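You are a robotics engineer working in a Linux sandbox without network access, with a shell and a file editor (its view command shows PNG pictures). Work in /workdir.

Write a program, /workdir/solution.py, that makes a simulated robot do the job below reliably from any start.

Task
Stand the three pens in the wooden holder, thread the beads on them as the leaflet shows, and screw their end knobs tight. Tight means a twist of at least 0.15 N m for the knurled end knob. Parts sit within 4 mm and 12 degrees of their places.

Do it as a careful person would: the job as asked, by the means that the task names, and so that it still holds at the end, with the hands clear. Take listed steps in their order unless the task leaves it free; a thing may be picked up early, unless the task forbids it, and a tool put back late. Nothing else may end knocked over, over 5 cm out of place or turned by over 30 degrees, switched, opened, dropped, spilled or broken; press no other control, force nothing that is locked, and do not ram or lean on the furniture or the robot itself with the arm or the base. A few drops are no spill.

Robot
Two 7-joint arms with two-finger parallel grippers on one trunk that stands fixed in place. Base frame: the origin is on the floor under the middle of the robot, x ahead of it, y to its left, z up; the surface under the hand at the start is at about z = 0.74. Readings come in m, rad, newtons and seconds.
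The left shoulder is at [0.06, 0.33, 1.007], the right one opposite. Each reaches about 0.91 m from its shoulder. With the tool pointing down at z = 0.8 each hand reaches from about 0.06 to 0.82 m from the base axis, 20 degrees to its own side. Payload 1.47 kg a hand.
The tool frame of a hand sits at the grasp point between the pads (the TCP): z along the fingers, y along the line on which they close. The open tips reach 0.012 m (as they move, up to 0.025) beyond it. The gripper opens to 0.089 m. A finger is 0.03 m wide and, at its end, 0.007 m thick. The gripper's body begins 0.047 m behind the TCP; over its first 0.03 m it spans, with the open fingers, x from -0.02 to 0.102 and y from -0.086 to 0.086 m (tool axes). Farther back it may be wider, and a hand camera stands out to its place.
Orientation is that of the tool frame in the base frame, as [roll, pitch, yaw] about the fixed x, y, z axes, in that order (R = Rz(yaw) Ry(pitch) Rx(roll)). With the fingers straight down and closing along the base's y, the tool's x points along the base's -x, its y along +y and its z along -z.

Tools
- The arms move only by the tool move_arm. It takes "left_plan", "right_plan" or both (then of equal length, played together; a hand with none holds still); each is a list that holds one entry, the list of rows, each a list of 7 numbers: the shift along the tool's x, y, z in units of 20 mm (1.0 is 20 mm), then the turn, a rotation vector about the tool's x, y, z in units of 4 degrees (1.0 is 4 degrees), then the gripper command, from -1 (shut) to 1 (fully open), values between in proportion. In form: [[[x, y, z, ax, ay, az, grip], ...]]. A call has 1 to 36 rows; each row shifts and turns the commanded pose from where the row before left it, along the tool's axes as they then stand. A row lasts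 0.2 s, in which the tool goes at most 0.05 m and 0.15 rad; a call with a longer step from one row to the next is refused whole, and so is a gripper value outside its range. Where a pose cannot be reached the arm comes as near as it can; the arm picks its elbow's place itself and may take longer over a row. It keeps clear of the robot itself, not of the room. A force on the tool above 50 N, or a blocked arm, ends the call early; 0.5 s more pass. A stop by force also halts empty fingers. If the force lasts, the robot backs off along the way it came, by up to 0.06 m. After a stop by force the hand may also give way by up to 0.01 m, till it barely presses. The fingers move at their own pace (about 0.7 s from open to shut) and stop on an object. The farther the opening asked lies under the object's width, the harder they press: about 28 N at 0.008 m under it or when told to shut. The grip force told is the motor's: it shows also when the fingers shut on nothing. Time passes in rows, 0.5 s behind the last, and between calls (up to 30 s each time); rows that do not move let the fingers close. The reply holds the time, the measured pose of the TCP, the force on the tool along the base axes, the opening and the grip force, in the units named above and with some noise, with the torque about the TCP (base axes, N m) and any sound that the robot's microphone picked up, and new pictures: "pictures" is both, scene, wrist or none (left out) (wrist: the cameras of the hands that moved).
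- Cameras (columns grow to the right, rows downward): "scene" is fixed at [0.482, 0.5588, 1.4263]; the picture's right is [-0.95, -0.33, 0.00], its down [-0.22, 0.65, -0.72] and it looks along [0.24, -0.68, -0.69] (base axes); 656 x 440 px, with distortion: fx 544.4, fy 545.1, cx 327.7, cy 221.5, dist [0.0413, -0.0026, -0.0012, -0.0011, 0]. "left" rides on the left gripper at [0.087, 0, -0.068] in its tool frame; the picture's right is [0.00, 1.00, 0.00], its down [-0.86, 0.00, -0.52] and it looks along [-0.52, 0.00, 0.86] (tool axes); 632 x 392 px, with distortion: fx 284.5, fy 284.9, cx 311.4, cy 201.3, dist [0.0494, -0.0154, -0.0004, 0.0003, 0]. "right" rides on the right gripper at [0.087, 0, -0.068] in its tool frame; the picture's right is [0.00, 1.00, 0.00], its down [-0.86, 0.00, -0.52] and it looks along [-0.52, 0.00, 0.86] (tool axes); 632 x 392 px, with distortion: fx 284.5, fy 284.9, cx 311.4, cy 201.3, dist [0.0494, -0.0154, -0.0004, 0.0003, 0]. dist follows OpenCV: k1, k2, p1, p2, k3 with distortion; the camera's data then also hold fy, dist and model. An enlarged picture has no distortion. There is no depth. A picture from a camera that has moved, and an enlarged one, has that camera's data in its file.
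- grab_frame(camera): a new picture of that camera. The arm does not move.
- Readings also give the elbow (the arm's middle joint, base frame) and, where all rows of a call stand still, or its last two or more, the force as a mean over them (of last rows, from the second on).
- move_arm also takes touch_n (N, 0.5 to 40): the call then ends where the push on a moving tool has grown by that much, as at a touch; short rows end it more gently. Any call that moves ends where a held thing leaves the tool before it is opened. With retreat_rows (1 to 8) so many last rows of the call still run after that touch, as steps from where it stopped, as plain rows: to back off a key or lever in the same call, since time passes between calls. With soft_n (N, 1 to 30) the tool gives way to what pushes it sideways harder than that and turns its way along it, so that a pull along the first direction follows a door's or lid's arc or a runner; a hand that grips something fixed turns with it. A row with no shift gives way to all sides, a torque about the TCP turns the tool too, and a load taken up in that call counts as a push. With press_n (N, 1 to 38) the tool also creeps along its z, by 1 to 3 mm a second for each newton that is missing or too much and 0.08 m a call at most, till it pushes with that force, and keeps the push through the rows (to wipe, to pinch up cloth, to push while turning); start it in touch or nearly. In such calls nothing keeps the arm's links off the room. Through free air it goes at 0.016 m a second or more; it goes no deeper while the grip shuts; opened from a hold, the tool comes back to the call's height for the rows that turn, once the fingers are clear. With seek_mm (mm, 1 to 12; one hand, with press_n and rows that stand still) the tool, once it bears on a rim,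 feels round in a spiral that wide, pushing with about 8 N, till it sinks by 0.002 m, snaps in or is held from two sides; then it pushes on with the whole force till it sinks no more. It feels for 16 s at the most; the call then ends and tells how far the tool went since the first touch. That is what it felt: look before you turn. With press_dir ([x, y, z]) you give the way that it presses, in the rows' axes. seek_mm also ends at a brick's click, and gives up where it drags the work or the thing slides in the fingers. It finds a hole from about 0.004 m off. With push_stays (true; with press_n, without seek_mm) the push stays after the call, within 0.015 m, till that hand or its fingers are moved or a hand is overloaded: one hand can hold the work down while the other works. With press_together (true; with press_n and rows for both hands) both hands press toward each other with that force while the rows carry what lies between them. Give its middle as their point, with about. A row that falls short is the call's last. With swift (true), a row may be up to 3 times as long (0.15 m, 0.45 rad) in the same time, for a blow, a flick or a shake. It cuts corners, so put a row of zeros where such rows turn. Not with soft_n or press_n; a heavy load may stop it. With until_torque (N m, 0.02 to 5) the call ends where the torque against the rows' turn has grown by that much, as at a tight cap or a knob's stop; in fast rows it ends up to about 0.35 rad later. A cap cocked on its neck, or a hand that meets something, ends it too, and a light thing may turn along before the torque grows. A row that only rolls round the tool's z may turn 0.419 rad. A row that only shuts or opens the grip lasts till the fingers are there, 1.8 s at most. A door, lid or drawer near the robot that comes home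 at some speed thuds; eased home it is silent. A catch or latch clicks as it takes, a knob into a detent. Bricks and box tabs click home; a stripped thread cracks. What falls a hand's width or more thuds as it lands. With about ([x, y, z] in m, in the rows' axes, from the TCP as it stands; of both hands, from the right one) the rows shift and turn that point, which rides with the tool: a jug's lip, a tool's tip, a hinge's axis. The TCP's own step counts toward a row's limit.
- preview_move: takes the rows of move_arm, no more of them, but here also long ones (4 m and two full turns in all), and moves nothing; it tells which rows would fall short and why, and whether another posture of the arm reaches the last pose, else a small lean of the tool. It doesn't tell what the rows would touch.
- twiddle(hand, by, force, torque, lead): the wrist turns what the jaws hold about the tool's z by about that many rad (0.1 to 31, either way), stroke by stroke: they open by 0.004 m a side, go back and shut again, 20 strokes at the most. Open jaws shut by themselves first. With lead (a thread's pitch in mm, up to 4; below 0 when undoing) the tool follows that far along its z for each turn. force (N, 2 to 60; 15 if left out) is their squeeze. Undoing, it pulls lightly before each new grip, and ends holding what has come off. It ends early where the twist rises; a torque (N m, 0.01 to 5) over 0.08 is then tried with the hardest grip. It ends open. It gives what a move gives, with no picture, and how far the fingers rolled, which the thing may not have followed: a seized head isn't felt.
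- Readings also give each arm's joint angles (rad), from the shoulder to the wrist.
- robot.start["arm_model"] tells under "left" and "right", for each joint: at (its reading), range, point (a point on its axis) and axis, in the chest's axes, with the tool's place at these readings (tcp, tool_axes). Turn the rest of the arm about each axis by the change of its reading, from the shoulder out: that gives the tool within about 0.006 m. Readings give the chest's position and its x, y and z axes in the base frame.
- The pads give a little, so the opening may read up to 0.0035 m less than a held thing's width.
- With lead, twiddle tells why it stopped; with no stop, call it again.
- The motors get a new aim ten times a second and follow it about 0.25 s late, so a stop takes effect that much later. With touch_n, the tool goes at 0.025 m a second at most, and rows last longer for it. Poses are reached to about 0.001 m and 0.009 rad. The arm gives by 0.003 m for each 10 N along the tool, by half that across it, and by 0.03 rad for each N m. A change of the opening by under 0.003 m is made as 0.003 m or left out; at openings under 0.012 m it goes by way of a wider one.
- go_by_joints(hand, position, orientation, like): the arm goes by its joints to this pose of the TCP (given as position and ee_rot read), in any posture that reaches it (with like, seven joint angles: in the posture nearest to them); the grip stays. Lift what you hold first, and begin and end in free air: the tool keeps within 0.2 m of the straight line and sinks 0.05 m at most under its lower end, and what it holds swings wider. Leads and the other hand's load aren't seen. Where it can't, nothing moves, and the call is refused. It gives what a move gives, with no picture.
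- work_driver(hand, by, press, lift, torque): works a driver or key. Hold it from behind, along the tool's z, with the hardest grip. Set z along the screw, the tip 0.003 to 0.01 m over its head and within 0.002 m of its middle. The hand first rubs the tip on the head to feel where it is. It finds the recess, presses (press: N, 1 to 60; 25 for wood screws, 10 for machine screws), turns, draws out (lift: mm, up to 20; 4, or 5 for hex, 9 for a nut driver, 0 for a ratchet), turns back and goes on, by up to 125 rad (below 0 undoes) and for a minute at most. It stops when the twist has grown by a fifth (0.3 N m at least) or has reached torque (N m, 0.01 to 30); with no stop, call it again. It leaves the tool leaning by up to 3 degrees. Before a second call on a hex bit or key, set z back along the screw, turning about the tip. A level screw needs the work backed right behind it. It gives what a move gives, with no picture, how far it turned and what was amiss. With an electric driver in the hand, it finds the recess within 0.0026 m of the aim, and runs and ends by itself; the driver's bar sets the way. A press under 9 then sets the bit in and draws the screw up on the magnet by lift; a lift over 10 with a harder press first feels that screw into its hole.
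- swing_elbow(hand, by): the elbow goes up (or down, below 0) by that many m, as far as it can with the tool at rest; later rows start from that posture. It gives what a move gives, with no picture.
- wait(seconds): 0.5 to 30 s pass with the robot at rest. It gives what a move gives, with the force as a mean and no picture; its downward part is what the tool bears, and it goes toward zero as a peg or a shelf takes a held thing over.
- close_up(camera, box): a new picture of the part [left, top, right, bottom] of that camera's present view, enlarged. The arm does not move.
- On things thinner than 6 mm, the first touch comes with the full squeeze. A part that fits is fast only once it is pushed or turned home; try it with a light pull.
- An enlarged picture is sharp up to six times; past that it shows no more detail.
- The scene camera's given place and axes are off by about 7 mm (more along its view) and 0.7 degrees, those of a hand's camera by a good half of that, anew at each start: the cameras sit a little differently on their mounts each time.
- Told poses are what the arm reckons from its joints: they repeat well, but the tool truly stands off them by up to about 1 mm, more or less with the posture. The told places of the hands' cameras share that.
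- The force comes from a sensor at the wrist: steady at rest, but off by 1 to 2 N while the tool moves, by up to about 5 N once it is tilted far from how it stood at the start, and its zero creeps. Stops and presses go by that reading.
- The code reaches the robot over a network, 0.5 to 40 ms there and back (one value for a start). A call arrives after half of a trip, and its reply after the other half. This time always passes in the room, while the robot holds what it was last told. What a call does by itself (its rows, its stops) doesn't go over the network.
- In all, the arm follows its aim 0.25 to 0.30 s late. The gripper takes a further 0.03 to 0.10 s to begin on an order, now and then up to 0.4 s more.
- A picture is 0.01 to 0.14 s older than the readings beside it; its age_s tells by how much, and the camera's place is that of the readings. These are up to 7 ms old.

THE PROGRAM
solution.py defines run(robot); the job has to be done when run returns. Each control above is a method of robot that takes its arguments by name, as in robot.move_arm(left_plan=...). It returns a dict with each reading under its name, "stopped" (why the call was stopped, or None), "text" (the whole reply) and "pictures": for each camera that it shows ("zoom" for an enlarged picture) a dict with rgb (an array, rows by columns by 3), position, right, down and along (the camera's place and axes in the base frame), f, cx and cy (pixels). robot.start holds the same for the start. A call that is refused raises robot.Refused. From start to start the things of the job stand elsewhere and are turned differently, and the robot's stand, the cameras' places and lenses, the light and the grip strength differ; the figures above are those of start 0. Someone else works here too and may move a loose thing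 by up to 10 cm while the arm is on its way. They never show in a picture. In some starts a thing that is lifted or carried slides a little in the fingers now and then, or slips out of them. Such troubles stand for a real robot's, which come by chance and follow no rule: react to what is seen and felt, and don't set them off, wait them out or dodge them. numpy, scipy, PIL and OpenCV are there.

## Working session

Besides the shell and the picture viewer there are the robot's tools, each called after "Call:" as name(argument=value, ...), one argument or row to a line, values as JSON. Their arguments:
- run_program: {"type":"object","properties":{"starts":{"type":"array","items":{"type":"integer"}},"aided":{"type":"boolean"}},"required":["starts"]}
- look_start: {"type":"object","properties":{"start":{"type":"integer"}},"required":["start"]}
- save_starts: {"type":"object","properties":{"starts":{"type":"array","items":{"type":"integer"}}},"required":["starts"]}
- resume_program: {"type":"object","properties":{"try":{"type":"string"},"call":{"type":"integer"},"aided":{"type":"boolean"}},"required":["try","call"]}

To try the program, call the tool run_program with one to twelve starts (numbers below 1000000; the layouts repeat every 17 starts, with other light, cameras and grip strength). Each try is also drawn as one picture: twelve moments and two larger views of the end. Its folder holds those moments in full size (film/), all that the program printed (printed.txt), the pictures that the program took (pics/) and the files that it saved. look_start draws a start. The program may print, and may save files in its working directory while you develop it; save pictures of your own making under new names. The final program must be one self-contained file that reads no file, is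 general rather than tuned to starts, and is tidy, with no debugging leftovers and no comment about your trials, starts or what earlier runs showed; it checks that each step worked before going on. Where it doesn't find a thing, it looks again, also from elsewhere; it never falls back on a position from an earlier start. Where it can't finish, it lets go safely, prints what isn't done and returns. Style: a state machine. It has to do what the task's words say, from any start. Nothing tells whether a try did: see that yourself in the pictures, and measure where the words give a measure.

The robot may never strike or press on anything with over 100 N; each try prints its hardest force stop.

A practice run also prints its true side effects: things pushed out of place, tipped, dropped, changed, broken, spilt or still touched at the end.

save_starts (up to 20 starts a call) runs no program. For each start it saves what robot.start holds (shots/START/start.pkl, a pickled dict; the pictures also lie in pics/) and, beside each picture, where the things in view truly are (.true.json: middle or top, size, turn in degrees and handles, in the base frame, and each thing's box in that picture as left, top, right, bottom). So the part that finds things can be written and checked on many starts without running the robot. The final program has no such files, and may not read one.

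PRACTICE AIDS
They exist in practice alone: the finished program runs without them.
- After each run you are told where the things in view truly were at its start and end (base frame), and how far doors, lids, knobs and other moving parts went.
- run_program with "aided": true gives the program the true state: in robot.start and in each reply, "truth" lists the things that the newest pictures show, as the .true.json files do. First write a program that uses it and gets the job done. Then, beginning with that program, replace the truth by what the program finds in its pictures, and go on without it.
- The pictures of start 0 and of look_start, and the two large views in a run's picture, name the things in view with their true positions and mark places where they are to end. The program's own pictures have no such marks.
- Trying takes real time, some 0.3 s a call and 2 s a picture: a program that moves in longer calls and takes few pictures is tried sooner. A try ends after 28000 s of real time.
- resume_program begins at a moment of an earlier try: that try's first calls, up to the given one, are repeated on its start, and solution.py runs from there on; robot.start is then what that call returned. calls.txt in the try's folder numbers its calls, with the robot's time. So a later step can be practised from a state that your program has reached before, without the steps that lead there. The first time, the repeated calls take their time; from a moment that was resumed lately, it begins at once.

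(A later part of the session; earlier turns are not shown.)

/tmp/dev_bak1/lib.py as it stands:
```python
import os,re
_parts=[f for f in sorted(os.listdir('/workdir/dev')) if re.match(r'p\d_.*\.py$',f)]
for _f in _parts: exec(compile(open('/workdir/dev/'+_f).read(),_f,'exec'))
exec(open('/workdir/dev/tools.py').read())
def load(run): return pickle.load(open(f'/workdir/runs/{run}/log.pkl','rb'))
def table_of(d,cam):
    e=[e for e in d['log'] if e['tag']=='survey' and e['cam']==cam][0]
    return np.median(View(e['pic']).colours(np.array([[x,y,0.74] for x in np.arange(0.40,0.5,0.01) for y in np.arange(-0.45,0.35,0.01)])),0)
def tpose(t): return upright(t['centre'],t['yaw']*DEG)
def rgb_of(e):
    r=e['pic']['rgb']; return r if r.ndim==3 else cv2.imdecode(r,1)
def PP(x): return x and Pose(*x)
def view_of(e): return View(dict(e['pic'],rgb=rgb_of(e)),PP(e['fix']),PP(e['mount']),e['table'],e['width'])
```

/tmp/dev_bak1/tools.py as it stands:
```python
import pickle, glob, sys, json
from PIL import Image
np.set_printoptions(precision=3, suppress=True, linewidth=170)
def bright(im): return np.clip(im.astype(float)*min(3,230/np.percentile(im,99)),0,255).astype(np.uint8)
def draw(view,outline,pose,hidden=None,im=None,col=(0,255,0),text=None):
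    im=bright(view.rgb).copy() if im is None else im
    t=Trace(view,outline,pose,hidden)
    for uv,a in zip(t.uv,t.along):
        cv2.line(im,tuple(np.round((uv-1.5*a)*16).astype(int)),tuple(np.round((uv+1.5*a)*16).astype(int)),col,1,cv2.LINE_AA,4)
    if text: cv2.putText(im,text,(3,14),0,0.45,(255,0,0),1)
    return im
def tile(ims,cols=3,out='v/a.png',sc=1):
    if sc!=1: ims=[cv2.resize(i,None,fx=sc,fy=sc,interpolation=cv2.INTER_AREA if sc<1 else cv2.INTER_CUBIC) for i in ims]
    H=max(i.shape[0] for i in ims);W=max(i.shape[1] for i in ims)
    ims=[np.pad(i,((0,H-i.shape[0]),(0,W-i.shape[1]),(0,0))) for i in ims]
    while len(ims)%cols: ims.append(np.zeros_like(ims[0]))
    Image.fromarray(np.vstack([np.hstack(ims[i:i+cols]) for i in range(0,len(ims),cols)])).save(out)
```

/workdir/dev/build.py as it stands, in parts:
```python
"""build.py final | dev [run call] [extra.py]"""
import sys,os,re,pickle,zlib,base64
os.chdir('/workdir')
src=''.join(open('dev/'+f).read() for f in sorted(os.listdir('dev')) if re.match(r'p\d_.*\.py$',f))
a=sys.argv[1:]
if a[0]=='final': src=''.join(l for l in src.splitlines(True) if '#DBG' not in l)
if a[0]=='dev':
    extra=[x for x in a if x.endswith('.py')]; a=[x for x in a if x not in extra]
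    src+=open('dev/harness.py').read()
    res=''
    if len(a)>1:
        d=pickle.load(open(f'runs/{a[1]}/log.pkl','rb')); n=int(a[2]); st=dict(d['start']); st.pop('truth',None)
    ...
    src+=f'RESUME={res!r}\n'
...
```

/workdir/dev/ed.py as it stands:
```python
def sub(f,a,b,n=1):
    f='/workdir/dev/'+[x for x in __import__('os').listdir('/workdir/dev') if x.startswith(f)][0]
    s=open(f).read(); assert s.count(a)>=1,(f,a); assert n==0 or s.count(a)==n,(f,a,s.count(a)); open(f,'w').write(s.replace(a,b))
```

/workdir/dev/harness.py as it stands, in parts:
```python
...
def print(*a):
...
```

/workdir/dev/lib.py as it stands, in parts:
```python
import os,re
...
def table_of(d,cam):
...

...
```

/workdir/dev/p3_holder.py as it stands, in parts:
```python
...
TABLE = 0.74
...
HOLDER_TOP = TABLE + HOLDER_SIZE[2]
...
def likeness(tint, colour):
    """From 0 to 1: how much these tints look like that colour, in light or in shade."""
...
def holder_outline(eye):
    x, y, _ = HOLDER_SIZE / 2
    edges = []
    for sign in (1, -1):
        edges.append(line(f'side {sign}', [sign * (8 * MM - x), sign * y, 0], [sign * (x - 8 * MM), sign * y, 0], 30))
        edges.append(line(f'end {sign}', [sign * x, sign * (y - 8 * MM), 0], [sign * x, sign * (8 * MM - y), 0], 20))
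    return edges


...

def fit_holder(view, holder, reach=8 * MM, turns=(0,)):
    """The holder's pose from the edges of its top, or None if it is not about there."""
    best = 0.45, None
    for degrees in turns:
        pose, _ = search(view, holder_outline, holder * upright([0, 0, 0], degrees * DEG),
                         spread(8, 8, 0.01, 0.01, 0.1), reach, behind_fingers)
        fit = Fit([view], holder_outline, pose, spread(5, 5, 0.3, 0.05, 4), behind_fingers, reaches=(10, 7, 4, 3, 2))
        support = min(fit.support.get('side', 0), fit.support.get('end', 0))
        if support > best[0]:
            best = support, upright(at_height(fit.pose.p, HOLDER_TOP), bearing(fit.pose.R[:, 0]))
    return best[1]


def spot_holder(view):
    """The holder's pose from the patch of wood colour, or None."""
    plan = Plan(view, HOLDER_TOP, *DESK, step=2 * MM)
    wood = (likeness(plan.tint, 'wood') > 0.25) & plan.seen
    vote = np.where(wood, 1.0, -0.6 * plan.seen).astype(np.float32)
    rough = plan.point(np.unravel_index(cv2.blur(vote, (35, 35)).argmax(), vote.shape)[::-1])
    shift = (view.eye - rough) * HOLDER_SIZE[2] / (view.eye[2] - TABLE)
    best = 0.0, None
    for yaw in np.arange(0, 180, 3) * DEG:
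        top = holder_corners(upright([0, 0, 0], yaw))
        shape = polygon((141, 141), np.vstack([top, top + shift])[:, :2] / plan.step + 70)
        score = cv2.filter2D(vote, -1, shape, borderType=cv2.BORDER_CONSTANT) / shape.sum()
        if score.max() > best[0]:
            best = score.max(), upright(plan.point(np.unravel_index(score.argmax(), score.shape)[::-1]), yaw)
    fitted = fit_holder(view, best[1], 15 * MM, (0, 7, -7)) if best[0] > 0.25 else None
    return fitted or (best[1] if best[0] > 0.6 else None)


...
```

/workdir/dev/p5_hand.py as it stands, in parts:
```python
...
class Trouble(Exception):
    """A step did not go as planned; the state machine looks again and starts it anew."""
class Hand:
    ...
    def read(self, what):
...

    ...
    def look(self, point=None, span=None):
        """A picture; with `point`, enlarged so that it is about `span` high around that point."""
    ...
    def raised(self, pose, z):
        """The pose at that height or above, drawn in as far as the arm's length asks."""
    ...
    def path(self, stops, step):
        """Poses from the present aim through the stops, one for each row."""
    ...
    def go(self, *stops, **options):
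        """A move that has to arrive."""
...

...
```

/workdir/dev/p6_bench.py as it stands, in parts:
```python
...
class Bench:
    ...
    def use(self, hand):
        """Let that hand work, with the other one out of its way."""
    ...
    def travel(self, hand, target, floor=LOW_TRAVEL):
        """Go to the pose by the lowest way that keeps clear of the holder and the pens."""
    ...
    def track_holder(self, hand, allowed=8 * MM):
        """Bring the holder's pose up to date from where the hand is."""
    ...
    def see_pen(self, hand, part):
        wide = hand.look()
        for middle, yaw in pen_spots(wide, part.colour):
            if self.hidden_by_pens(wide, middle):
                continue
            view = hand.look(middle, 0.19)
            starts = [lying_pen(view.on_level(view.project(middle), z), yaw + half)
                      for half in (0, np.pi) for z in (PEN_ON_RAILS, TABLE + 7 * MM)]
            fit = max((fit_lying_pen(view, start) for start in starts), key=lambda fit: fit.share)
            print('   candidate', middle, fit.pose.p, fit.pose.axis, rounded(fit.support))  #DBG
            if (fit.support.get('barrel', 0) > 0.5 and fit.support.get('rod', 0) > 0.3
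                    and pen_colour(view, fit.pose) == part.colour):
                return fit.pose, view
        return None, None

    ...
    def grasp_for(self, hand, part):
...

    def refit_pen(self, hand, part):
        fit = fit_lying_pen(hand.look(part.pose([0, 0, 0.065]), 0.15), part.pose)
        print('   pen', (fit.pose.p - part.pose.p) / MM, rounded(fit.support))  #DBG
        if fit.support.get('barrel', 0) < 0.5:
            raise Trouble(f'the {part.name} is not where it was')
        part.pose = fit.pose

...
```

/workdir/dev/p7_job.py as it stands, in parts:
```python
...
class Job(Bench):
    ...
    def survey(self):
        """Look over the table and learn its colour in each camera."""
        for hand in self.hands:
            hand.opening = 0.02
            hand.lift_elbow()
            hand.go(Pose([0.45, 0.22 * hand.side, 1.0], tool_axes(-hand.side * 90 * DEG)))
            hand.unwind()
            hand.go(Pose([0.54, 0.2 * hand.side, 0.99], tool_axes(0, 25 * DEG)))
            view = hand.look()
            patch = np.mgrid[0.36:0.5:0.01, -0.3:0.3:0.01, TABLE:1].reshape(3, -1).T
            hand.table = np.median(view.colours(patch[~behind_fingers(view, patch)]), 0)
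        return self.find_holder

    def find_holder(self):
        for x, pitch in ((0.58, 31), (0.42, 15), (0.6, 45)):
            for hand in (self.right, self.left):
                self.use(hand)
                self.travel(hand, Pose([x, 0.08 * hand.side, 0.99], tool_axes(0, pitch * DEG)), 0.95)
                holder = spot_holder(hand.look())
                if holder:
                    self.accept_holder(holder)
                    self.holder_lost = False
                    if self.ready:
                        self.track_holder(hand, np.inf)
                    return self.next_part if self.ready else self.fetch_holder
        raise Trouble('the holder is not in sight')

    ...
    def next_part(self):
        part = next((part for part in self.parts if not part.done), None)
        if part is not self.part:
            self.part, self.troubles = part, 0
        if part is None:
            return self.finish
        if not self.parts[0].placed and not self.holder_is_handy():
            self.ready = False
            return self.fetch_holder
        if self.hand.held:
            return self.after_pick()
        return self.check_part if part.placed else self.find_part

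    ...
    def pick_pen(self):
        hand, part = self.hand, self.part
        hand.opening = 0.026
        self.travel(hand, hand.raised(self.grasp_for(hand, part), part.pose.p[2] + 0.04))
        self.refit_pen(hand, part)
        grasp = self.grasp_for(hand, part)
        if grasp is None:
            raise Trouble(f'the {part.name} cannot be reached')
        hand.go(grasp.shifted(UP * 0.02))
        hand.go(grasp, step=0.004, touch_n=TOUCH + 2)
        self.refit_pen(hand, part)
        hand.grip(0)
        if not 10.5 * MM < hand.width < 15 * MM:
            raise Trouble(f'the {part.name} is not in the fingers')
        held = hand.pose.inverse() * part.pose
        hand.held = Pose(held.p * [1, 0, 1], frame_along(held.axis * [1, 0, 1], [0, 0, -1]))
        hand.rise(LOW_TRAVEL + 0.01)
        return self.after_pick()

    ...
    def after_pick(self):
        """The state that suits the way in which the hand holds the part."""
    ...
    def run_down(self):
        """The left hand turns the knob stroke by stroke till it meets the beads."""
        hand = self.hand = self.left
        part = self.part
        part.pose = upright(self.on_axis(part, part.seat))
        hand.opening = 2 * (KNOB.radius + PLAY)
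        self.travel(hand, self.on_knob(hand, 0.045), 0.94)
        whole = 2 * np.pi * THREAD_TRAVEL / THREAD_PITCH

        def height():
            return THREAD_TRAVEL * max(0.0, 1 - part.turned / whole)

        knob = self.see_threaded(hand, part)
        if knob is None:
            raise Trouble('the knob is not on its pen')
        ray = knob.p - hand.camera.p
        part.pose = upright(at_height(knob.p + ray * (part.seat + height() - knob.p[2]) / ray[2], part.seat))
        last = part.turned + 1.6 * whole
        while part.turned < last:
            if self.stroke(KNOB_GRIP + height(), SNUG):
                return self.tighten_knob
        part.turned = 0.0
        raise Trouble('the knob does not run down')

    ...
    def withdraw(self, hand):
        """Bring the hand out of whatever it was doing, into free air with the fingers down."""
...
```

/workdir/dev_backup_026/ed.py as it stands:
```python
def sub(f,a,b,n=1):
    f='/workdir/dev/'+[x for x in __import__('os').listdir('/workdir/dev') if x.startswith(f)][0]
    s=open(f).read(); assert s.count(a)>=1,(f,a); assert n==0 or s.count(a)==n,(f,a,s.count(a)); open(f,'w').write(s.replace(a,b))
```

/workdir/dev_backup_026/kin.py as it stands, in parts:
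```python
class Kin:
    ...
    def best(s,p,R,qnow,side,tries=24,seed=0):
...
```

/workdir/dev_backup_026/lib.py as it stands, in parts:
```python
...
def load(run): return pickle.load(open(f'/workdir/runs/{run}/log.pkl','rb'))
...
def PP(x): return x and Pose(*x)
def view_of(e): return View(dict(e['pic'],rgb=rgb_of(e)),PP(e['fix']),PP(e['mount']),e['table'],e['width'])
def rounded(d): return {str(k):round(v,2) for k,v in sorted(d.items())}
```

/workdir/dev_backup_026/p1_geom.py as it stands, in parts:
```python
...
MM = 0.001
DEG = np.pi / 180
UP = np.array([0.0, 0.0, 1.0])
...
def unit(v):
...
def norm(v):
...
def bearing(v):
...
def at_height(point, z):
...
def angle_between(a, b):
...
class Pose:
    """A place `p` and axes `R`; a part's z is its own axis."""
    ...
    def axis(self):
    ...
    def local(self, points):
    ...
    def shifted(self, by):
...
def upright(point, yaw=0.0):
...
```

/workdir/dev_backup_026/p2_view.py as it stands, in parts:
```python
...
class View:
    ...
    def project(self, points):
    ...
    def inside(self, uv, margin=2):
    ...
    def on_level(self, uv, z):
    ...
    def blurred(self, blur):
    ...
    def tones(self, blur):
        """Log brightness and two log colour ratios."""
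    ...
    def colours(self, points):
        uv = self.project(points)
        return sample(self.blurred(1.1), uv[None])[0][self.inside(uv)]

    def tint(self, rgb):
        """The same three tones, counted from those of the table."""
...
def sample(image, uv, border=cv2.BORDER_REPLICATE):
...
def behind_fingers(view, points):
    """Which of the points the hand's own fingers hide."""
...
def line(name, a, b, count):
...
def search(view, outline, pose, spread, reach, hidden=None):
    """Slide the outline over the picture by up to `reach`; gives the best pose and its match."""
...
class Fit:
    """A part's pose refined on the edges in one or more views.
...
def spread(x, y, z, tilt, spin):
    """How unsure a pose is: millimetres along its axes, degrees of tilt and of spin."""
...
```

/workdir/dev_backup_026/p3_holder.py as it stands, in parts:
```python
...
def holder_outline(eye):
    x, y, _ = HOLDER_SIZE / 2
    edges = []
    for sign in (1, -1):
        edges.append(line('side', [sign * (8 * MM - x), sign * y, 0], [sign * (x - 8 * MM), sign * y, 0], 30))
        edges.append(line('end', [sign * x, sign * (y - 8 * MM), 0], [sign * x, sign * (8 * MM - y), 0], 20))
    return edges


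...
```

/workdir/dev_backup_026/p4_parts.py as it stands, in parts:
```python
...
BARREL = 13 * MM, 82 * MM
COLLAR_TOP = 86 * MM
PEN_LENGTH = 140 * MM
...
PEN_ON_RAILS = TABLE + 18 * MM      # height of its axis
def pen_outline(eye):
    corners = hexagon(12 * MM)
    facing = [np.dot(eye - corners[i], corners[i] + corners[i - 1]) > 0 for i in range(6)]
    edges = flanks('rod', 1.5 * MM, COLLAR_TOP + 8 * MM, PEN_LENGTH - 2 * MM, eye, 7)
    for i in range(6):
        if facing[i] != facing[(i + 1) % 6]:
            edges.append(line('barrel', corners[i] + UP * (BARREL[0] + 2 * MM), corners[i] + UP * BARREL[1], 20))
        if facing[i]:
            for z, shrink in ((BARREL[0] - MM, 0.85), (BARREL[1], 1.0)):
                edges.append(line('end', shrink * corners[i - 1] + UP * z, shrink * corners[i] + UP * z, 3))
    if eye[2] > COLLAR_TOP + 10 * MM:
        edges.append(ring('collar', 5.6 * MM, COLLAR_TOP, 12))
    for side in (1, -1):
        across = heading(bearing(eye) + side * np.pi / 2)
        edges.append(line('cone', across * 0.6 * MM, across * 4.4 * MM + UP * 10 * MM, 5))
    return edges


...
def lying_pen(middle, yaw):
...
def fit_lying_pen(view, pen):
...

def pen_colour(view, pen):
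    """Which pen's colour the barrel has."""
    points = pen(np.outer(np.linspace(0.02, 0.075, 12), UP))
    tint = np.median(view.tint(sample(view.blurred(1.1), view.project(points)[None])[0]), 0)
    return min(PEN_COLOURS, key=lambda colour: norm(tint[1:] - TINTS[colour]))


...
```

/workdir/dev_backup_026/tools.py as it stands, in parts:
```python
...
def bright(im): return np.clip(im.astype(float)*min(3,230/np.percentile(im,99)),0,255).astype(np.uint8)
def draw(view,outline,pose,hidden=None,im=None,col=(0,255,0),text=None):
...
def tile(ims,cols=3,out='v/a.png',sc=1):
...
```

```bash
cd /workdir && python - <<'E'
exec(open('dev/ed.py').read())
sub('p3',"line(f'side {sign}',","line('side',")
sub('p3',"line(f'end {sign}',","line('end',")
sub('p3','''def fit_holder(view, holder, reach''','''def wood_ends_at(view, holder):
    """Whether there is wood just inside each edge of the top that shows, and none just beyond it."""
    eye = holder.local(view.eye)
    for name, points, tangents in holder_outline(eye):
        out = np.cross(UP, tangents[0]) * np.sign(np.cross(UP, tangents[0]) @ points[0])
        beyond = [(6 * MM, False)] if (eye - points[0]) @ out < 0 else []
        for offset, wanted in [(-5 * MM, True)] + beyond:
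            strip = holder(points + offset * out)
            colours = view.colours(strip[~behind_fingers(view, strip)]) if not behind_fingers(view, strip).all() else []
            if len(colours) > 5 and ((likeness(view.tint(colours), 'wood') > 0.25).mean() > 0.3) != wanted:
                return False
    return True


def fit_holder(view, holder, reach''')
sub('p3','if support > best[0]:','if support > best[0] and fit.count > 55 and wood_ends_at(view, fit.pose):')
sub('p3','''            colours = view.colours(strip[~behind_fingers(view, strip)]) if not behind_fingers(view, strip).all() else []
''','''            colours = view.colours(strip)
''')
sub('p3','''            strip = holder(points + offset * out)
            colours = view.colours(strip)
''','''            colours = view.colours(holder(points + offset * out))
''')
sub('p2','''        uv = self.project(points)
        return sample(self.blurred(1.1), uv[None])[0][self.inside(uv)]''','''        """The colours at those of the points that are in sight."""
        uv = self.project(points)
        return sample(self.blurred(1.1), uv[None])[0][self.inside(uv) & ~behind_fingers(self, points)]''')
sub('p7','view.colours(patch[~behind_fingers(view, patch)])','view.colours(patch)')
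sub('p3','for name, points, tangents in holder_outline(eye):','for _, points, tangents in holder_outline(eye):')
E
cat > dev/t8.py <<'E'
exec(open('/workdir/dev/lib.py').read())
import time
for run in sys.argv[1:]:
    d=load(run); n=0
    for i,e in enumerate(d['log']):
        if not(e['tag'].endswith('track_holder') or e['tag'].startswith('find_holder')) or (run=='022_start0' and i>165): continue
        t=[x for x in e['truth'] or [] if 'holder' in x['name']]
        if not t: continue
        T=upright(at_height(t[0]['centre'],HOLDER_TOP),t[0]['yaw']*DEG); v=view_of(e)
        def err(p): return None if p is None else round(norm(p.p-T.p)/MM)
        a=spot_holder(v); o=fit_holder(v,T)
        b=fit_holder(v,T.shifted([0.008,-0.007,0])*upright([0,0,0],12*DEG),15*MM,(0,8,-8,16,-16))
        c=fit_holder(v,T.shifted([0.04,-0.05,0])*upright([0,0,0],12*DEG),15*MM,(0,8,-8,16,-16))
        c2=fit_holder(v,T*Pose([0.03,0,0])); c3=fit_holder(v,T*Pose([-0.03,0,0]));  c4=fit_holder(v,T*Pose([0,0.03,0])); n+=1
        r=[err(x) for x in (o,a,b,c,c2,c3,c4)]
        if r[0] is None or r[1] is None or any(x is not None and x>5 for x in r): print(run,i,e['tag'][:30],e['part'],r)
    print(run,n)
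E
python dev/t8.py 022_start4 022_start0 021_start12 021_start6
```

```text
022_start4 56 thread_bead/bring_over_rod/tra white round bead [None, None, None, None, None, None, None]
022_start4 83 thread_bead/bring_over_rod/tra red flower bead [None, None, None, None, None, None, None]
022_start4 110 thread_bead/bring_over_rod/tra yellow round bead [None, None, None, None, None, None, None]
022_start4 129 thread_bead/bring_over_rod/tra pink round bead [1, None, 1, None, None, None, None]
022_start4 138 start_knob/bring_over_rod/trac knob of the pink pen [None, None, None, None, None, None, None]
022_start4 29
022_start0 9 fetch_holder/track_holder None [1, 26, 1, None, None, None, None]
022_start0 10 fetch_holder/track_holder None [0, 24, 0, None, None, None, None]
022_start0 77 thread_bead/bring_over_rod/tra green round bead [None, None, None, None, None, None, None]
022_start0 108 thread_bead/bring_over_rod/tra yellow flower bead [None, None, None, None, None, None, None]
022_start0 136 thread_bead/bring_over_rod/tra pink round bead [None, None, None, None, None, None, None]
022_start0 157 find_holder knob of the pink pen [None, None, None, None, None, None, None]
022_start0 158 find_holder knob of the pink pen [None, None, None, None, None, None, None]
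022_start0 160 find_holder knob of the pink pen [0, 0, 0, None, 23, None, None]
022_start0 161 find_holder knob of the pink pen [None, None, None, None, None, None, None]
022_start0 162 find_holder knob of the pink pen [None, None, None, None, None, None, None]
022_start0 163 find_holder knob of the pink pen [None, None, None, None, None, None, None]
022_start0 164 find_holder knob of the pink pen [None, None, None, None, None, None, None]
022_start0 31
021_start12 0
021_start6 0
```

```bash
cd /workdir && cat > dev/t9.py <<'E'
exec(open('/workdir/dev/lib.py').read())
ims=[]
for run,i in (('022_start4',56),('022_start4',138),('022_start0',77),('022_start0',9)):
    e=load(run)['log'][i]; t=[x for x in e['truth'] or [] if 'holder' in x['name']]
    T=upright(at_height(t[0]['centre'],HOLDER_TOP),t[0]['yaw']*DEG); v=view_of(e)
    fit=Fit([v],holder_outline,T,spread(5,5,0.3,0.05,4),behind_fingers,reaches=(10,7,4,3,2))
    print(fit.count,fit.support,wood_ends_at(v,fit.pose)); ims.append(draw(v,holder_outline,fit.pose,behind_fingers))
tile(ims,2)
E
python dev/t9.py
```

```text
42 {'end': 0.9871108589418354, 'side': 0.9957549584465095} True
41 {'end': 0.7182042805161308, 'side': 0.99419681847218} True
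42 {'end': 0.9981940858296194, 'side': 0.9764812661047109} True
100 {'end': 0.9481388932608287, 'side': 0.9768942647352027} True
```

View /workdir/v/a.png

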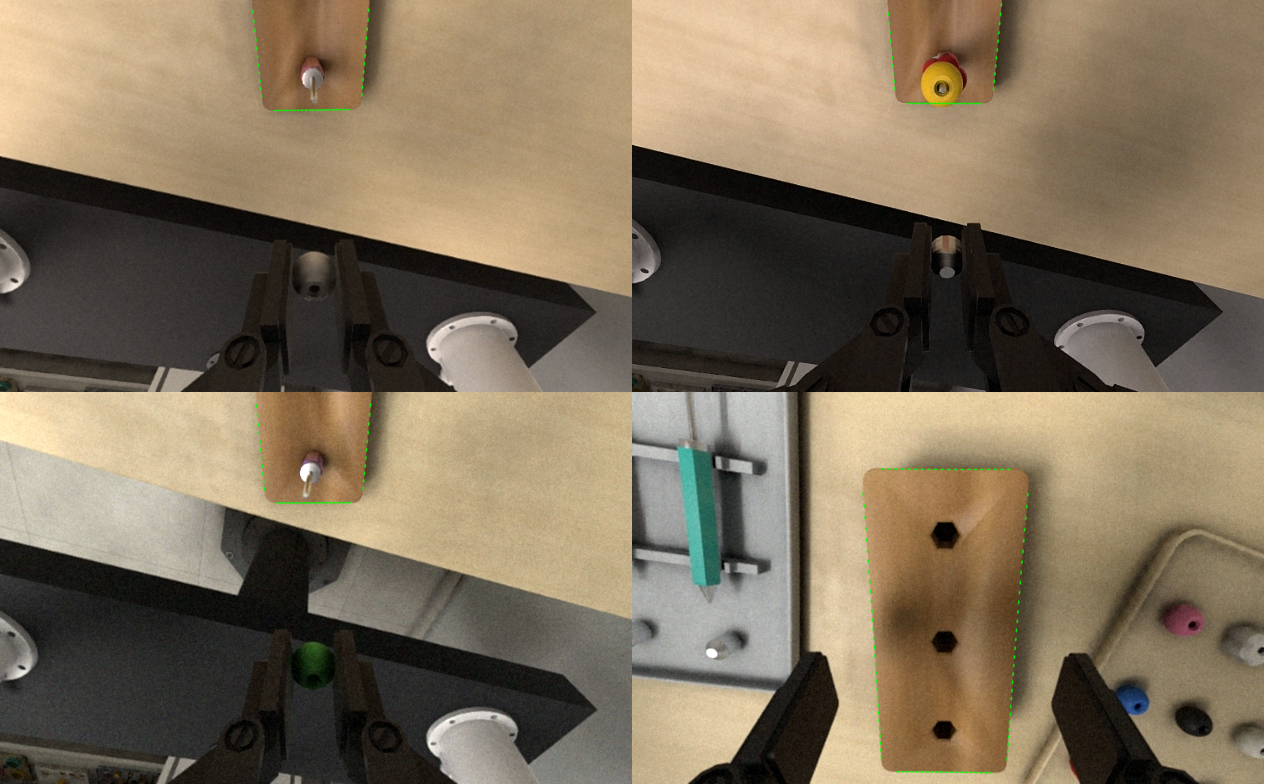

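```bash
cd /workdir && python - <<'E'
exec(open('dev/ed.py').read())
sub('p3','''def fit_holder(view, holder, reach=8 * MM, turns=(0,)):''','''def fit_holder(view, holder, reach=8 * MM, turns=(0,), slides=(0,)):''')
sub('p3','''    for degrees in turns:
        pose, _ = search(view, holder_outline, holder * upright([0, 0, 0], degrees * DEG),''','''    for degrees, slide in itertools.product(turns, slides):
        pose, _ = search(view, holder_outline, holder * upright([slide, 0, 0], degrees * DEG),''')
sub('p3','fit.count > 55','fit.count > 33')
sub('p3','''    fitted = fit_holder(view, best[1], 15 * MM, (0, 7, -7)) if best[0] > 0.25 else None
    return fitted or (best[1] if best[0] > 0.6 else None)
''','''    return fit_holder(view, best[1], 15 * MM, (0, 7, -7), (0, 0.022, -0.022)) if best[0] > 0.25 else None
''')
E
python dev/t8.py 022_start4 022_start0; cat > dev/t10.py <<'E'
exec(open('/workdir/dev/lib.py').read())
import time
for run in sorted(glob.glob('/workdir/runs/0[012]*')):
    if not os.path.exists(run+'/log.pkl'): continue
    d=pickle.load(open(run+'/log.pkl','rb'))
    for i,e in enumerate(d['log'][:6]):
        if isinstance(e,dict) and e.get('tag','').startswith('find_holder') and 'fix' in e and 'mount' in e:
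            t0=time.time(); a=spot_holder(view_of(e)); print(run[-12:],i,a and (a.p,round(bearing(a.R[:,0])/DEG)),round(time.time()-t0,1))
E
python dev/t10.py
```

```text
022_start4 110 thread_bead/bring_over_rod/tra yellow round bead [1, None, 1, None, None, None, None]
022_start4 138 start_knob/bring_over_rod/trac knob of the pink pen [1, None, 1, None, None, None, None]
022_start4 29
022_start0 157 find_holder knob of the pink pen [None, None, None, None, None, None, None]
022_start0 158 find_holder knob of the pink pen [None, None, None, None, None, None, None]
022_start0 160 find_holder knob of the pink pen [0, 0, 0, None, 23, None, None]
022_start0 161 find_holder knob of the pink pen [None, None, None, None, None, None, None]
022_start0 162 find_holder knob of the pink pen [None, None, None, None, None, None, None]
022_start0 163 find_holder knob of the pink pen [None, None, None, None, None, None, None]
022_start0 164 find_holder knob of the pink pen [None, None, None, None, None, None, None]
022_start0 31Traceback (most recent call last):
  File "/workdir/dev/t10.py", line 6, in <module>
    for i,e in enumerate(d['log'][:6]):
                         ~^^^^^^^
TypeError: list indices must be integers or slices, not str
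```

```bash
cd /workdir && sed -i "s#runs/0\[012\]\*#runs/02[012]*#" dev/t10.py && python dev/t10.py; grep -B3 -A12 "Trouble" runs/022_start0/dbg.txt | head -70 | cut -c1-200
```

```text
s/021_start0 2 (array([ 0.713, -0.038,  0.782]), 15) 1.1
/021_start12 2 (array([ 0.781, -0.082,  0.782]), 50) 1.2
s/021_start4 2 (array([0.658, 0.021, 0.782]), 89) 1.1
s/021_start6 2 (array([ 0.619, -0.128,  0.782]), 63) 1.0
s/022_start0 2 (array([ 0.713, -0.038,  0.782]), 15) 1.0
s/022_start4 2 (array([0.659, 0.021, 0.782]), 89) 1.0
== 80 pick_pen teal pen t=135
   pen [-0.412  1.739  3.163] {'barrel': 0.95, 'cone': 0.28, 'end': 0.77, 'rod': 0.39}
   pen [0.941 0.247 1.454] {'barrel': 0.91, 'cone': 0.34, 'end': 0.8, 'rod': 0.44}
Trouble: the teal pen is not in the fingers.
== 86 recover teal pen t=142
== 89 find_part teal pen t=146
   candidate [0.74  0.108 0.758] [0.692 0.102 0.756] [0.99  0.14  0.011] {'barrel': 0.92, 'cone': 0.65, 'end': 0.99, 'rod': 0.89}
== 92 pick_pen teal pen t=149
   pen [0.061 0.938 2.617] {'barrel': 0.96, 'collar': 0.67, 'cone': 0.79, 'end': 0.8, 'rod': 0.59}
   pen [-0.682  0.293  0.087] {'barrel': 0.88, 'collar': 0.76, 'cone': 0.82, 'end': 0.65, 'rod': 0.7}
== 99 stand_pen teal pen t=158
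   held pen [-0.054 -0.304 -0.819] [ 0.165 -1.246  0.032] {'barrel': 0.91, 'collar': 0.71, 'cone': 0.57, 'end': 0.71, 'rod': 0.88} 0.0135
   held pen [-0.846  0.109 -0.096] [ 0.084  0.52  -0.132] {'barrel': 0.71, 'collar': 0.67, 'cone': 0.68, 'end': 0.68, 'rod': 0.81} 0.0135
   hole [ 0.575 -0.236  0.004] 0.96 16 [-0.846, 1.018, 1.016, 2.251, 0.935, 0.956, -2.578]
   seated None 14 [ 0.412 -0.062 13.953] [1.4, -8.6, -0.7]
   standing [-0.552 -0.446 -0.092] [ 0.014 -0.019  1.   ] {'barrel': 0.93, 'collar': 0.93, 'end': 0.31, 'rod': 0.94}
--
   grasp right -41 [ 0.  0. 18.] [ 0.  0. -1.]
   part [0.445 0.413 1.535] [ 683.84  -306.14   752.108] {'bore': 0.99, 'mouth': 0.94, 'rim': 0.88}
   part [ 0.037 -0.111  0.397] [ 683.877 -306.251  752.505] {'bore': 0.97, 'mouth': 0.9, 'rim': 0.87}
Trouble: the fingers met something beside the yellow flower bead.
== 269 recover yellow flower bead t=376
== 271 find_part yellow flower bead t=378
   candidate [ 0.684 -0.308  0.754] [0.58, 0.87] [ 0.683 -0.307  0.748] [ 0.005 -0.005  1.   ]
      tint [-0.323  0.125  1.07 ] yellow 0.98
== 274 pick_turned yellow flower bead t=381
   grasp right -78 [ 0.  0. 18.] [ 0.  0. -1.]
   part [ 0.853 -0.132  4.443] [ 683.833 -306.647  752.3  ] {'bore': 0.99, 'mouth': 0.9, 'rim': 0.86}
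   part [ 0.042 -0.061  0.166] [ 683.875 -306.708  752.466] {'bore': 0.99, 'mouth': 0.86, 'rim': 0.85}
== 282 thread_bead yellow flower bead t=392
   rod [-0.012  0.218  0.005] {'edge': 0.99, 'rod': 0.93, 'top': 0.64}
   held [ 0.385 -0.294 17.505] [ 0.383  0.    17.933] [ 0.003 -0.008 -1.   ] [0.91] 0.0219
   held [ 0.268 -0.335 17.589] [ 0.227 -0.294 17.661] [ 0.004  0.005 -1.   ] [0.89] 0.0219
--
   tighten 2.09 None 0.03 [0.03, -0.01, 0.02] [-0.41, -0.26, -0.77] [-3.4, 2.5, 1.0] 0.012
   tighten 2.09 None 0.03 [0.04, 0.03, 0.02] [-0.41, -0.26, -0.77] [-2.7, 2.4, 1.8] 0.012
   tighten 2.09 None 0.01 [0.09, 0.03, 0.02] [-0.41, -0.26, -0.77] [-3.7, 3.3, 2.4] 0.012
Trouble: the knob does not come tight.
== 436 recover knob of the pink pen t=640
   threaded [0.187 2.282 2.708] {'flat': 0.82, 'rim': 0.87, 'shoulder': 0.79}
== 441 run_down knob of the pink pen t=649
   stroke 8.8 None [0.14, -0.01, 0.0] [1.1, -0.3, 0.1]
   stroke 14.0 None [0.07, 0.03, 0.01] [0.5, 0.1, 0.0]
   stroke 19.2 None [0.1, 0.05, 0.02] [0.6, -0.3, 0.6]
   stroke 24.5 None [0.07, 0.03, 0.02] [0.5, 0.1, 0.1]
   stroke 27.1 stopped in row 8 (left hand): the torque grew by the amount asked; the [0.09, 0.04, 0.0] [0.4, -0.4, 0.2]
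== 468 tighten_knob knob of the pink pen t=706
   keeper 0.012 [-5.9, 1.1, 3.2] [0.19, 0.75, 0.075, 1.923, 1.447, 1.421, -2.662] [0.293, -0.2811, 1.186]
   threaded [0.947 0.076 0.292] {'flat': 0.79, 'rim': 0.74, 'shoulder': 0.57}
   tighten 2.09 None 0.11 [0.1, 0.03, 0.11] [-0.41, -0.26, -0.75] [0.0, -0.5, 0.2] 0.012
--
   tighten 2.09 None 0.1 [0.05, 0.08, 0.12] [-0.41, -0.26, -0.75] [0.2, -0.1, 0.2] 0.012
   tighten 2.09 None 0.13 [0.03, 0.02, 0.14] [-0.41, -0.26, -0.75] [0.2, -0.2, 0.2] 0.012
   tighten 2.09 None 0.05 [0.18, 0.09, 0.07] [-0.41, -0.26, -0.75] [1.1, 0.1, 0.0] 0.012
Trouble: the knob does not come tight.
== 508 recover knob of the pink pen t=822
   threaded [-0.33   0.549 -0.27 ] {'flat': 0.81, 'rim': 0.82, 'shoulder': 0.7}
== 513 run_down knob of the pink pen t=830
   stroke 27.2 stopped in row 2 (left hand): the torque grew by the amount asked; the [0.0, 0.11, 0.01] [0.4, 0.2, 0.3]
== 520 tighten_knob knob of the pink pen t=842
Trouble: the holder is not where it was.
== 524 recover knob of the pink pen t=852
== 527 find_holder knob of the pink pen t=857
Trouble: the holder is not in sight.
== 544 recover knob of the pink pen t=895
== 547 find_holder knob of the pink pen t=900
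Trouble: the holder is not in sight.
== 565 recover knob of the pink pen t=939
== 568 find_holder knob of the pink pen t=944
Trouble: the holder is not in sight.
```

```bash
cd /workdir && python - <<'E'
exec(open('dev/ed.py').read())
sub('p4','''def pen_colour(view, pen):''','''def fit_either_way(view, pens):
    """The best fit from these poses, each also tried end for end."""
    pens = pens + [lying_pen(pen([0, 0, np.mean(BARREL)]), bearing(-pen.axis)) for pen in pens]
    weights = {'rod': 1.0, 'cone': 0.5, 'end': 0.5, 'barrel': 1.0}
    return max((fit_lying_pen(view, pen) for pen in pens),
               key=lambda fit: sum(weight * fit.support.get(name, 0) for name, weight in weights.items()))


def pen_colour(view, pen):''')
sub('p6','''            starts = [lying_pen(view.on_level(view.project(middle), z), yaw + half)
                      for half in (0, np.pi) for z in (PEN_ON_RAILS, TABLE + 7 * MM)]
            fit = max((fit_lying_pen(view, start) for start in starts), key=lambda fit: fit.share)
''','''            fit = fit_either_way(view, [lying_pen(view.on_level(view.project(middle), z), yaw)
                                        for z in (PEN_ON_RAILS, TABLE + 7 * MM)])
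''')
sub('p6','''    def refit_pen(self, hand, part):
        fit = fit_lying_pen(hand.look(part.pose([0, 0, 0.065]), 0.15), part.pose)
''','''    def refit_pen(self, hand, part, either_way=False):
        view = hand.look(part.pose([0, 0, 0.065]), 0.15)
        fit = fit_either_way(view, [part.pose]) if either_way else fit_lying_pen(view, part.pose)
''')
sub('p7','''        self.travel(hand, hand.raised(self.grasp_for(hand, part), part.pose.p[2] + 0.04))
        self.refit_pen(hand, part)
        grasp = self.grasp_for(hand, part)
        if grasp is None:
            raise Trouble(f'the {part.name} cannot be reached')
        hand.go(grasp.shifted(UP * 0.02))
''','''        grasp = self.grasp_for(hand, part)
        for _ in range(2):
            self.travel(hand, hand.raised(grasp, part.pose.p[2] + 0.04))
            self.refit_pen(hand, part, either_way=True)
            before, grasp = grasp, self.grasp_for(hand, part)
            if grasp is None:
                raise Trouble(f'the {part.name} cannot be reached')
            if angle_between(before.R[:, 0], grasp.R[:, 0]) < 20 * DEG:
                break
        else:
            raise Trouble(f'it is not clear which way the {part.name} lies')
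        hand.go(grasp.shifted(UP * 0.02))
''')
sub('p7','''        for x, pitch in ((0.58, 31), (0.42, 15), (0.6, 45)):
            for hand in (self.right, self.left):''','''        far, near = (0.58, 31), (0.42, 15)
        for x, pitch in (near, far, (0.5, 20)) if self.ready else (far, near, (0.6, 45)):
            for hand in (self.right, self.left):''')
sub('p7','''                    if self.ready:
                        self.track_holder(hand, np.inf)
''','')
sub('p7','''        if self.hand.held:
            return self.after_pick()
''','''        for hand in self.hands:
            if hand.held:
                self.use(hand)
                return self.after_pick()
''')
sub('p7','''        hand = self.hand
        if hand.held and hand.holding:
            self.part.placed = False
        elif hand.held:
            self.part.near = hand.pose(hand.held.p if self.part.shape else [0, 0, 0])
            hand.held, hand.unsure = None, False
        for each in self.hands:
            self.withdraw(each)
''','''        for hand in self.hands:
            if hand.held and hand.holding:
                self.part.placed = False
            elif hand.held:
                self.part.near = hand.pose(hand.held.p if self.part.shape else [0, 0, 0])
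                hand.held, hand.unsure = None, False
            self.withdraw(hand)
''')
E
cat > dev/t11.py <<'E'
exec(open('/workdir/dev/lib.py').read())
for run in ('022_start0','022_start4'):
    d=load(run)
    for i,e in enumerate(d['log']):
        if not(e['tag'].endswith('see_pen') and e['pic']['f']>300 or e['tag'].endswith('refit_pen')): continue
        t=[x for x in e['truth'] or [] if e['part'].split()[0] in x['name'] and 'pen' in x['name']]
        v=view_of(e); nxt=[x for x in d['log'][i:] if x['tag'].endswith('refit_pen')][0]; P=PP(nxt['pose'])
        a=fit_lying_pen(v,P); b=fit_lying_pen(v,lying_pen(P([0,0,np.mean(BARREL)]),bearing(-P.axis)))
        print(run,i,e['tag'][-9:],e['part'],round(bearing(P.axis)/DEG),rounded(a.support),rounded(b.support),'flip' if fit_either_way(v,[P]).pose.axis@P.axis<0 else '')
E
python dev/t11.py; python dev/build.py dev
```

```text
022_start0 21 t/see_pen purple pen 8 {'barrel': 0.97, 'cone': 0.44, 'end': 0.99, 'rod': 0.77} {'barrel': 0.97, 'cone': 0.38, 'end': 0.97, 'rod': 0.23} 
022_start0 22 refit_pen purple pen 8 {'barrel': 0.91, 'collar': 0.58, 'cone': 0.56, 'end': 0.77, 'rod': 0.88} {'barrel': 0.9, 'cone': 0.38, 'end': 0.77, 'rod': 0.27} 
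022_start0 23 refit_pen purple pen 8 {'barrel': 0.9, 'collar': 0.69, 'cone': 0.48, 'end': 0.59, 'rod': 0.9} {'barrel': 0.89, 'cone': 0.43, 'end': 0.83, 'rod': 0.3} 
022_start0 31 t/see_pen teal pen -172 {'barrel': 0.97, 'cone': 0.4, 'end': 0.98, 'rod': 0.3} {'barrel': 0.8, 'cone': 0.5, 'end': 0.83, 'rod': 0.64} flip
022_start0 32 refit_pen teal pen -172 {'barrel': 0.94, 'cone': 0.31, 'end': 0.75, 'rod': 0.41} {'barrel': 0.97, 'collar': 0.72, 'cone': 0.74, 'end': 0.72, 'rod': 0.15} 
022_start0 33 refit_pen teal pen -172 {'barrel': 0.9, 'cone': 0.37, 'end': 0.79, 'rod': 0.46} {'barrel': 0.95, 'collar': 0.51, 'cone': 0.75, 'end': 0.62, 'rod': 0.42} flip
022_start0 35 t/see_pen teal pen 8 {'barrel': 0.91, 'cone': 0.69, 'end': 0.99, 'rod': 0.88} {'barrel': 0.9, 'cone': 0.56, 'end': 0.96, 'rod': 0.24} 
022_start0 36 refit_pen teal pen 8 {'barrel': 0.92, 'collar': 0.7, 'cone': 0.79, 'end': 0.8, 'rod': 0.59} {'barrel': 0.9, 'cone': 0.26, 'end': 0.8, 'rod': 0.36} 
022_start0 37 refit_pen teal pen 8 {'barrel': 0.88, 'collar': 0.73, 'cone': 0.83, 'end': 0.62, 'rod': 0.7} {'barrel': 0.85, 'cone': 0.4, 'end': 0.72, 'rod': 0.49} 
022_start0 45 t/see_pen pink pen 8 {'barrel': 0.98, 'cone': 0.68, 'end': 0.99, 'rod': 0.67} {'barrel': 0.97, 'cone': 0.54, 'end': 0.94, 'rod': 0.35} 
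022_start0 46 refit_pen pink pen 8 {'barrel': 0.98, 'collar': 0.49, 'cone': 0.5, 'end': 0.85, 'rod': 0.87} {'barrel': 0.97, 'cone': 0.39, 'end': 0.84, 'rod': 0.41} 
022_start0 47 refit_pen pink pen 8 {'barrel': 0.9, 'collar': 0.69, 'cone': 0.56, 'end': 0.75, 'rod': 0.87} {'barrel': 0.91, 'cone': 0.27, 'end': 0.82, 'rod': 0.45} 
022_start4 21 t/see_pen pink pen -2 {'barrel': 0.99, 'collar': 0.42, 'cone': 0.77, 'end': 0.99, 'rod': 0.83} {'barrel': 0.98, 'cone': 0.49, 'end': 0.94, 'rod': 0.38} 
022_start4 22 refit_pen pink pen -2 {'barrel': 0.98, 'collar': 0.62, 'cone': 0.54, 'end': 0.82, 'rod': 0.93} {'barrel': 0.98, 'cone': 0.43, 'end': 0.84, 'rod': 0.27} 
022_start4 23 refit_pen pink pen -2 {'barrel': 0.98, 'collar': 0.67, 'cone': 0.4, 'end': 0.7, 'rod': 0.91} {'barrel': 0.98, 'cone': 0.38, 'end': 0.85, 'rod': 0.48} 
022_start4 31 t/see_pen teal pen -2 {'barrel': 0.98, 'cone': 0.43, 'end': 0.97, 'rod': 0.8} {'barrel': 0.97, 'cone': 0.39, 'end': 0.88, 'rod': 0.35} 
022_start4 32 refit_pen teal pen -2 {'barrel': 0.97, 'collar': 0.65, 'cone': 0.68, 'end': 0.77, 'rod': 0.94} {'barrel': 0.96, 'cone': 0.47, 'end': 0.85, 'rod': 0.31} 
022_start4 33 refit_pen teal pen -2 {'barrel': 0.97, 'collar': 0.78, 'cone': 0.66, 'end': 0.66, 'rod': 0.91} {'barrel': 0.97, 'cone': 0.36, 'end': 0.82, 'rod': 0.51} 
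022_start4 41 t/see_pen purple pen -2 {'barrel': 0.99, 'cone': 0.93, 'end': 0.98, 'rod': 0.95} {'barrel': 0.99, 'cone': 0.42, 'end': 0.96, 'rod': 0.18} 
022_start4 42 refit_pen purple pen -2 {'barrel': 0.97, 'collar': 0.67, 'cone': 0.59, 'end': 0.79, 'rod': 0.97} {'barrel': 0.97, 'cone': 0.43, 'end': 0.76, 'rod': 0.34} 
022_start4 43 refit_pen purple pen -2 {'barrel': 0.92, 'collar': 0.79, 'cone': 0.57, 'end': 0.73, 'rod': 0.93} {'barrel': 0.91, 'cone': 0.31, 'end': 0.85, 'rod': 0.44} 
1977 lines
```

```bash
cd /workdir && cat > dev/t12.py <<'E'
exec(open('/workdir/dev/lib.py').read())
d=load('022_start0'); ims=[]
for i in (31,32):
    e=d['log'][i]; v=view_of(e); P=PP(d['log'][32]['pose'])
    ims.append(bright(v.rgb)); b=fit_lying_pen(v,lying_pen(P([0,0,np.mean(BARREL)]),bearing(-P.axis))); ims.append(draw(v,pen_outline,b.pose,behind_fingers)); print(b.pose.p,b.pose.axis)
tile(ims,2)
E
python dev/t12.py
```

```text
[0.691 0.102 0.757] [ 0.992  0.13  -0.002]
[0.691 0.103 0.758] [ 0.991  0.134 -0.002]
```

View /workdir/v/a.png

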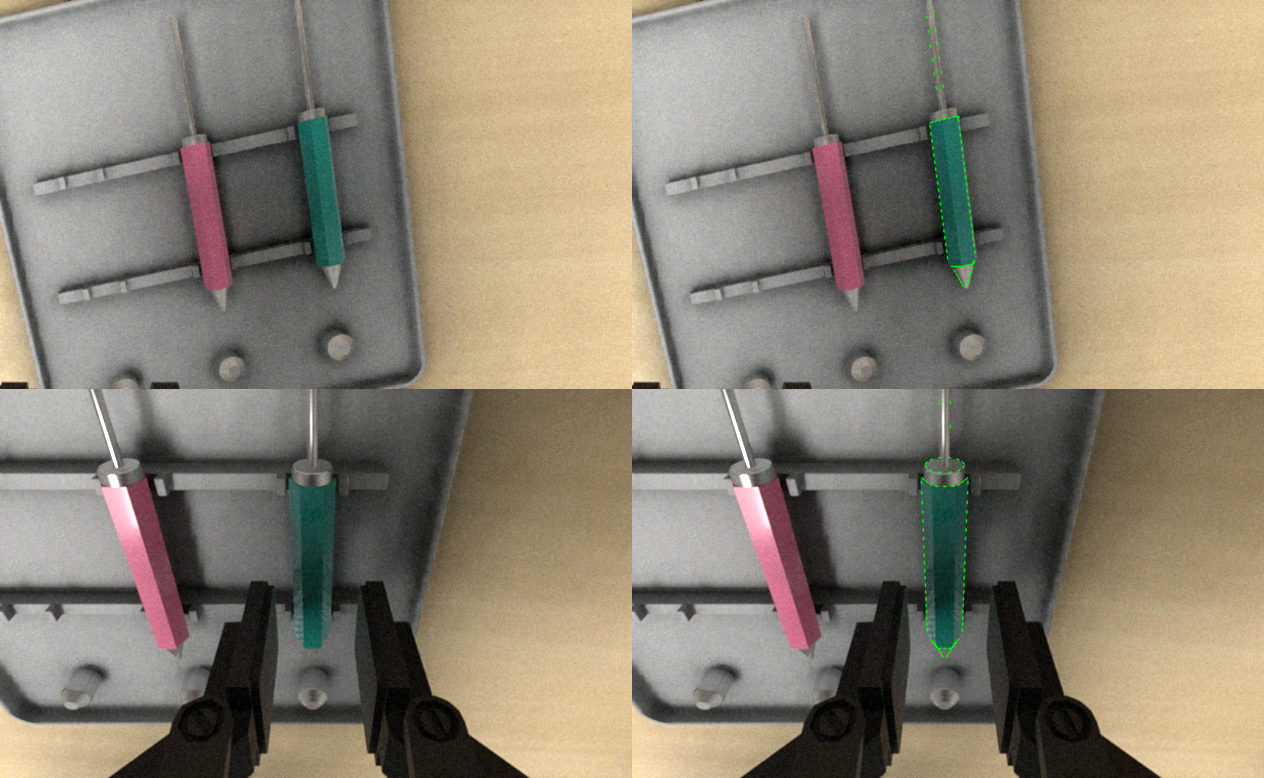

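```bash
cd /workdir && cat > dev/t11.py <<'E'
exec(open('/workdir/dev/lib.py').read())
def rod_contrast(view, pen):
    across, along = np.meshgrid(np.arange(-7, 7.1, 0.5) * MM, np.arange(COLLAR_TOP + 5 * MM, PEN_LENGTH, 2 * MM))
    points = pen(along[..., None] * UP) + across[..., None] * unit(np.cross(pen.axis, view.eye - pen.p))
    uv = view.project(points)
    seen = (view.inside(uv) & ~behind_fingers(view, points)).all(1)
    if seen.sum() < 5: return 0.0
    tone = sample(view.tones(0.8)[..., 0], uv[seen])
    bend = np.abs(np.median(2 * tone[:, 5:-5] - tone[:, :-10] - tone[:, 10:], 0))
    return float(bend[5:-5].max()), int(seen.sum())
for run in ('022_start0','022_start4','021_start12','021_start6','021_start0','020_start0'):
    d=load(run)
    for i,e in enumerate(d['log']):
        if not(e['tag'].endswith('see_pen') and e['pic']['f']>300 or e['tag'].endswith('refit_pen')): continue
        v=view_of(e); nxt=[x for x in d['log'][i:] if x['tag'].endswith('refit_pen')]
        if not nxt: continue
        P=PP(nxt[0]['pose'])
        a=fit_lying_pen(v,P); b=fit_lying_pen(v,lying_pen(P([0,0,np.mean(BARREL)]),bearing(-P.axis)))
        print(run,i,e['tag'][-9:],e['part'],round(bearing(P.axis)/DEG),np.round(rod_contrast(v,a.pose),3),np.round(rod_contrast(v,b.pose),3))
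E
python dev/t11.py
```

```text
022_start0 21 t/see_pen purple pen 8 [ 0.244 20.   ] [ 0.018 25.   ]
022_start0 22 refit_pen purple pen 8 [ 0.628 21.   ] [ 0.059 25.   ]
022_start0 23 refit_pen purple pen 8 [ 0.829 25.   ] [ 0.157 25.   ]
022_start0 31 t/see_pen teal pen -172 [ 0.023 25.   ] [ 0.293 21.   ]
022_start0 32 refit_pen teal pen -172 [ 0.037 25.   ] [1.3 8. ]
022_start0 33 refit_pen teal pen -172 [ 0.074 25.   ] [ 0.802 15.   ]
022_start0 35 t/see_pen teal pen 8 [ 0.317 22.   ] [ 0.027 25.   ]
022_start0 36 refit_pen teal pen 8 [ 0.39 20.  ] [ 0.037 25.   ]
022_start0 37 refit_pen teal pen 8 [ 0.507 25.   ] [ 0.071 17.   ]
022_start0 45 t/see_pen pink pen 8 [ 0.165 21.   ] [ 0.017 25.   ]
022_start0 46 refit_pen pink pen 8 [ 0.415 20.   ] [ 0.058 25.   ]
022_start0 47 refit_pen pink pen 8 [ 0.618 25.   ] [ 0.151 25.   ]
022_start4 21 t/see_pen pink pen -2 [ 0.457 23.   ] [ 0.021 25.   ]
022_start4 22 refit_pen pink pen -2 [ 0.827 20.   ] [ 0.082 25.   ]
022_start4 23 refit_pen pink pen -2 [ 0.856 25.   ] [ 0.076 25.   ]
022_start4 31 t/see_pen teal pen -2 [ 0.373 20.   ] [0.031 8.   ]
022_start4 32 refit_pen teal pen -2 [ 0.764 20.   ] [ 0.045 25.   ]
022_start4 33 refit_pen teal pen -2 [ 0.812 25.   ] [ 0.078 25.   ]
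022_start4 41 t/see_pen purple pen -2 [ 0.648 21.   ] [0.038 6.   ]
022_start4 42 refit_pen purple pen -2 [ 0.914 20.   ] [ 0.055 25.   ]
022_start4 43 refit_pen purple pen -2 [ 0.975 25.   ] [ 0.05 25.  ]
021_start12 27 t/see_pen purple pen -3 0.0 [ 0.033 25.   ]
021_start12 32 t/see_pen purple pen -3 [ 0.599 21.   ] [ 0.005 25.   ]
021_start12 33 refit_pen purple pen -3 [ 1.065 20.   ] [ 0.063 25.   ]
021_start12 34 refit_pen purple pen -3 [ 0.925 25.   ] [ 0.08 25.  ]
021_start6 21 t/see_pen purple pen 3 [ 0.408 20.   ] [ 0.041 25.   ]
021_start6 22 refit_pen purple pen 3 [ 1.036 21.   ] [ 0.039 25.   ]
021_start6 23 refit_pen purple pen 3 [ 0.944 25.   ] [ 0.071 25.   ]
021_start0 21 t/see_pen purple pen 8 0.0 [ 0.033 25.   ]
021_start0 22 refit_pen purple pen 8 [ 0.701 20.   ] [ 0.117 25.   ]
021_start0 23 refit_pen purple pen 8 [ 0.881 25.   ] [ 0.099 25.   ]
```

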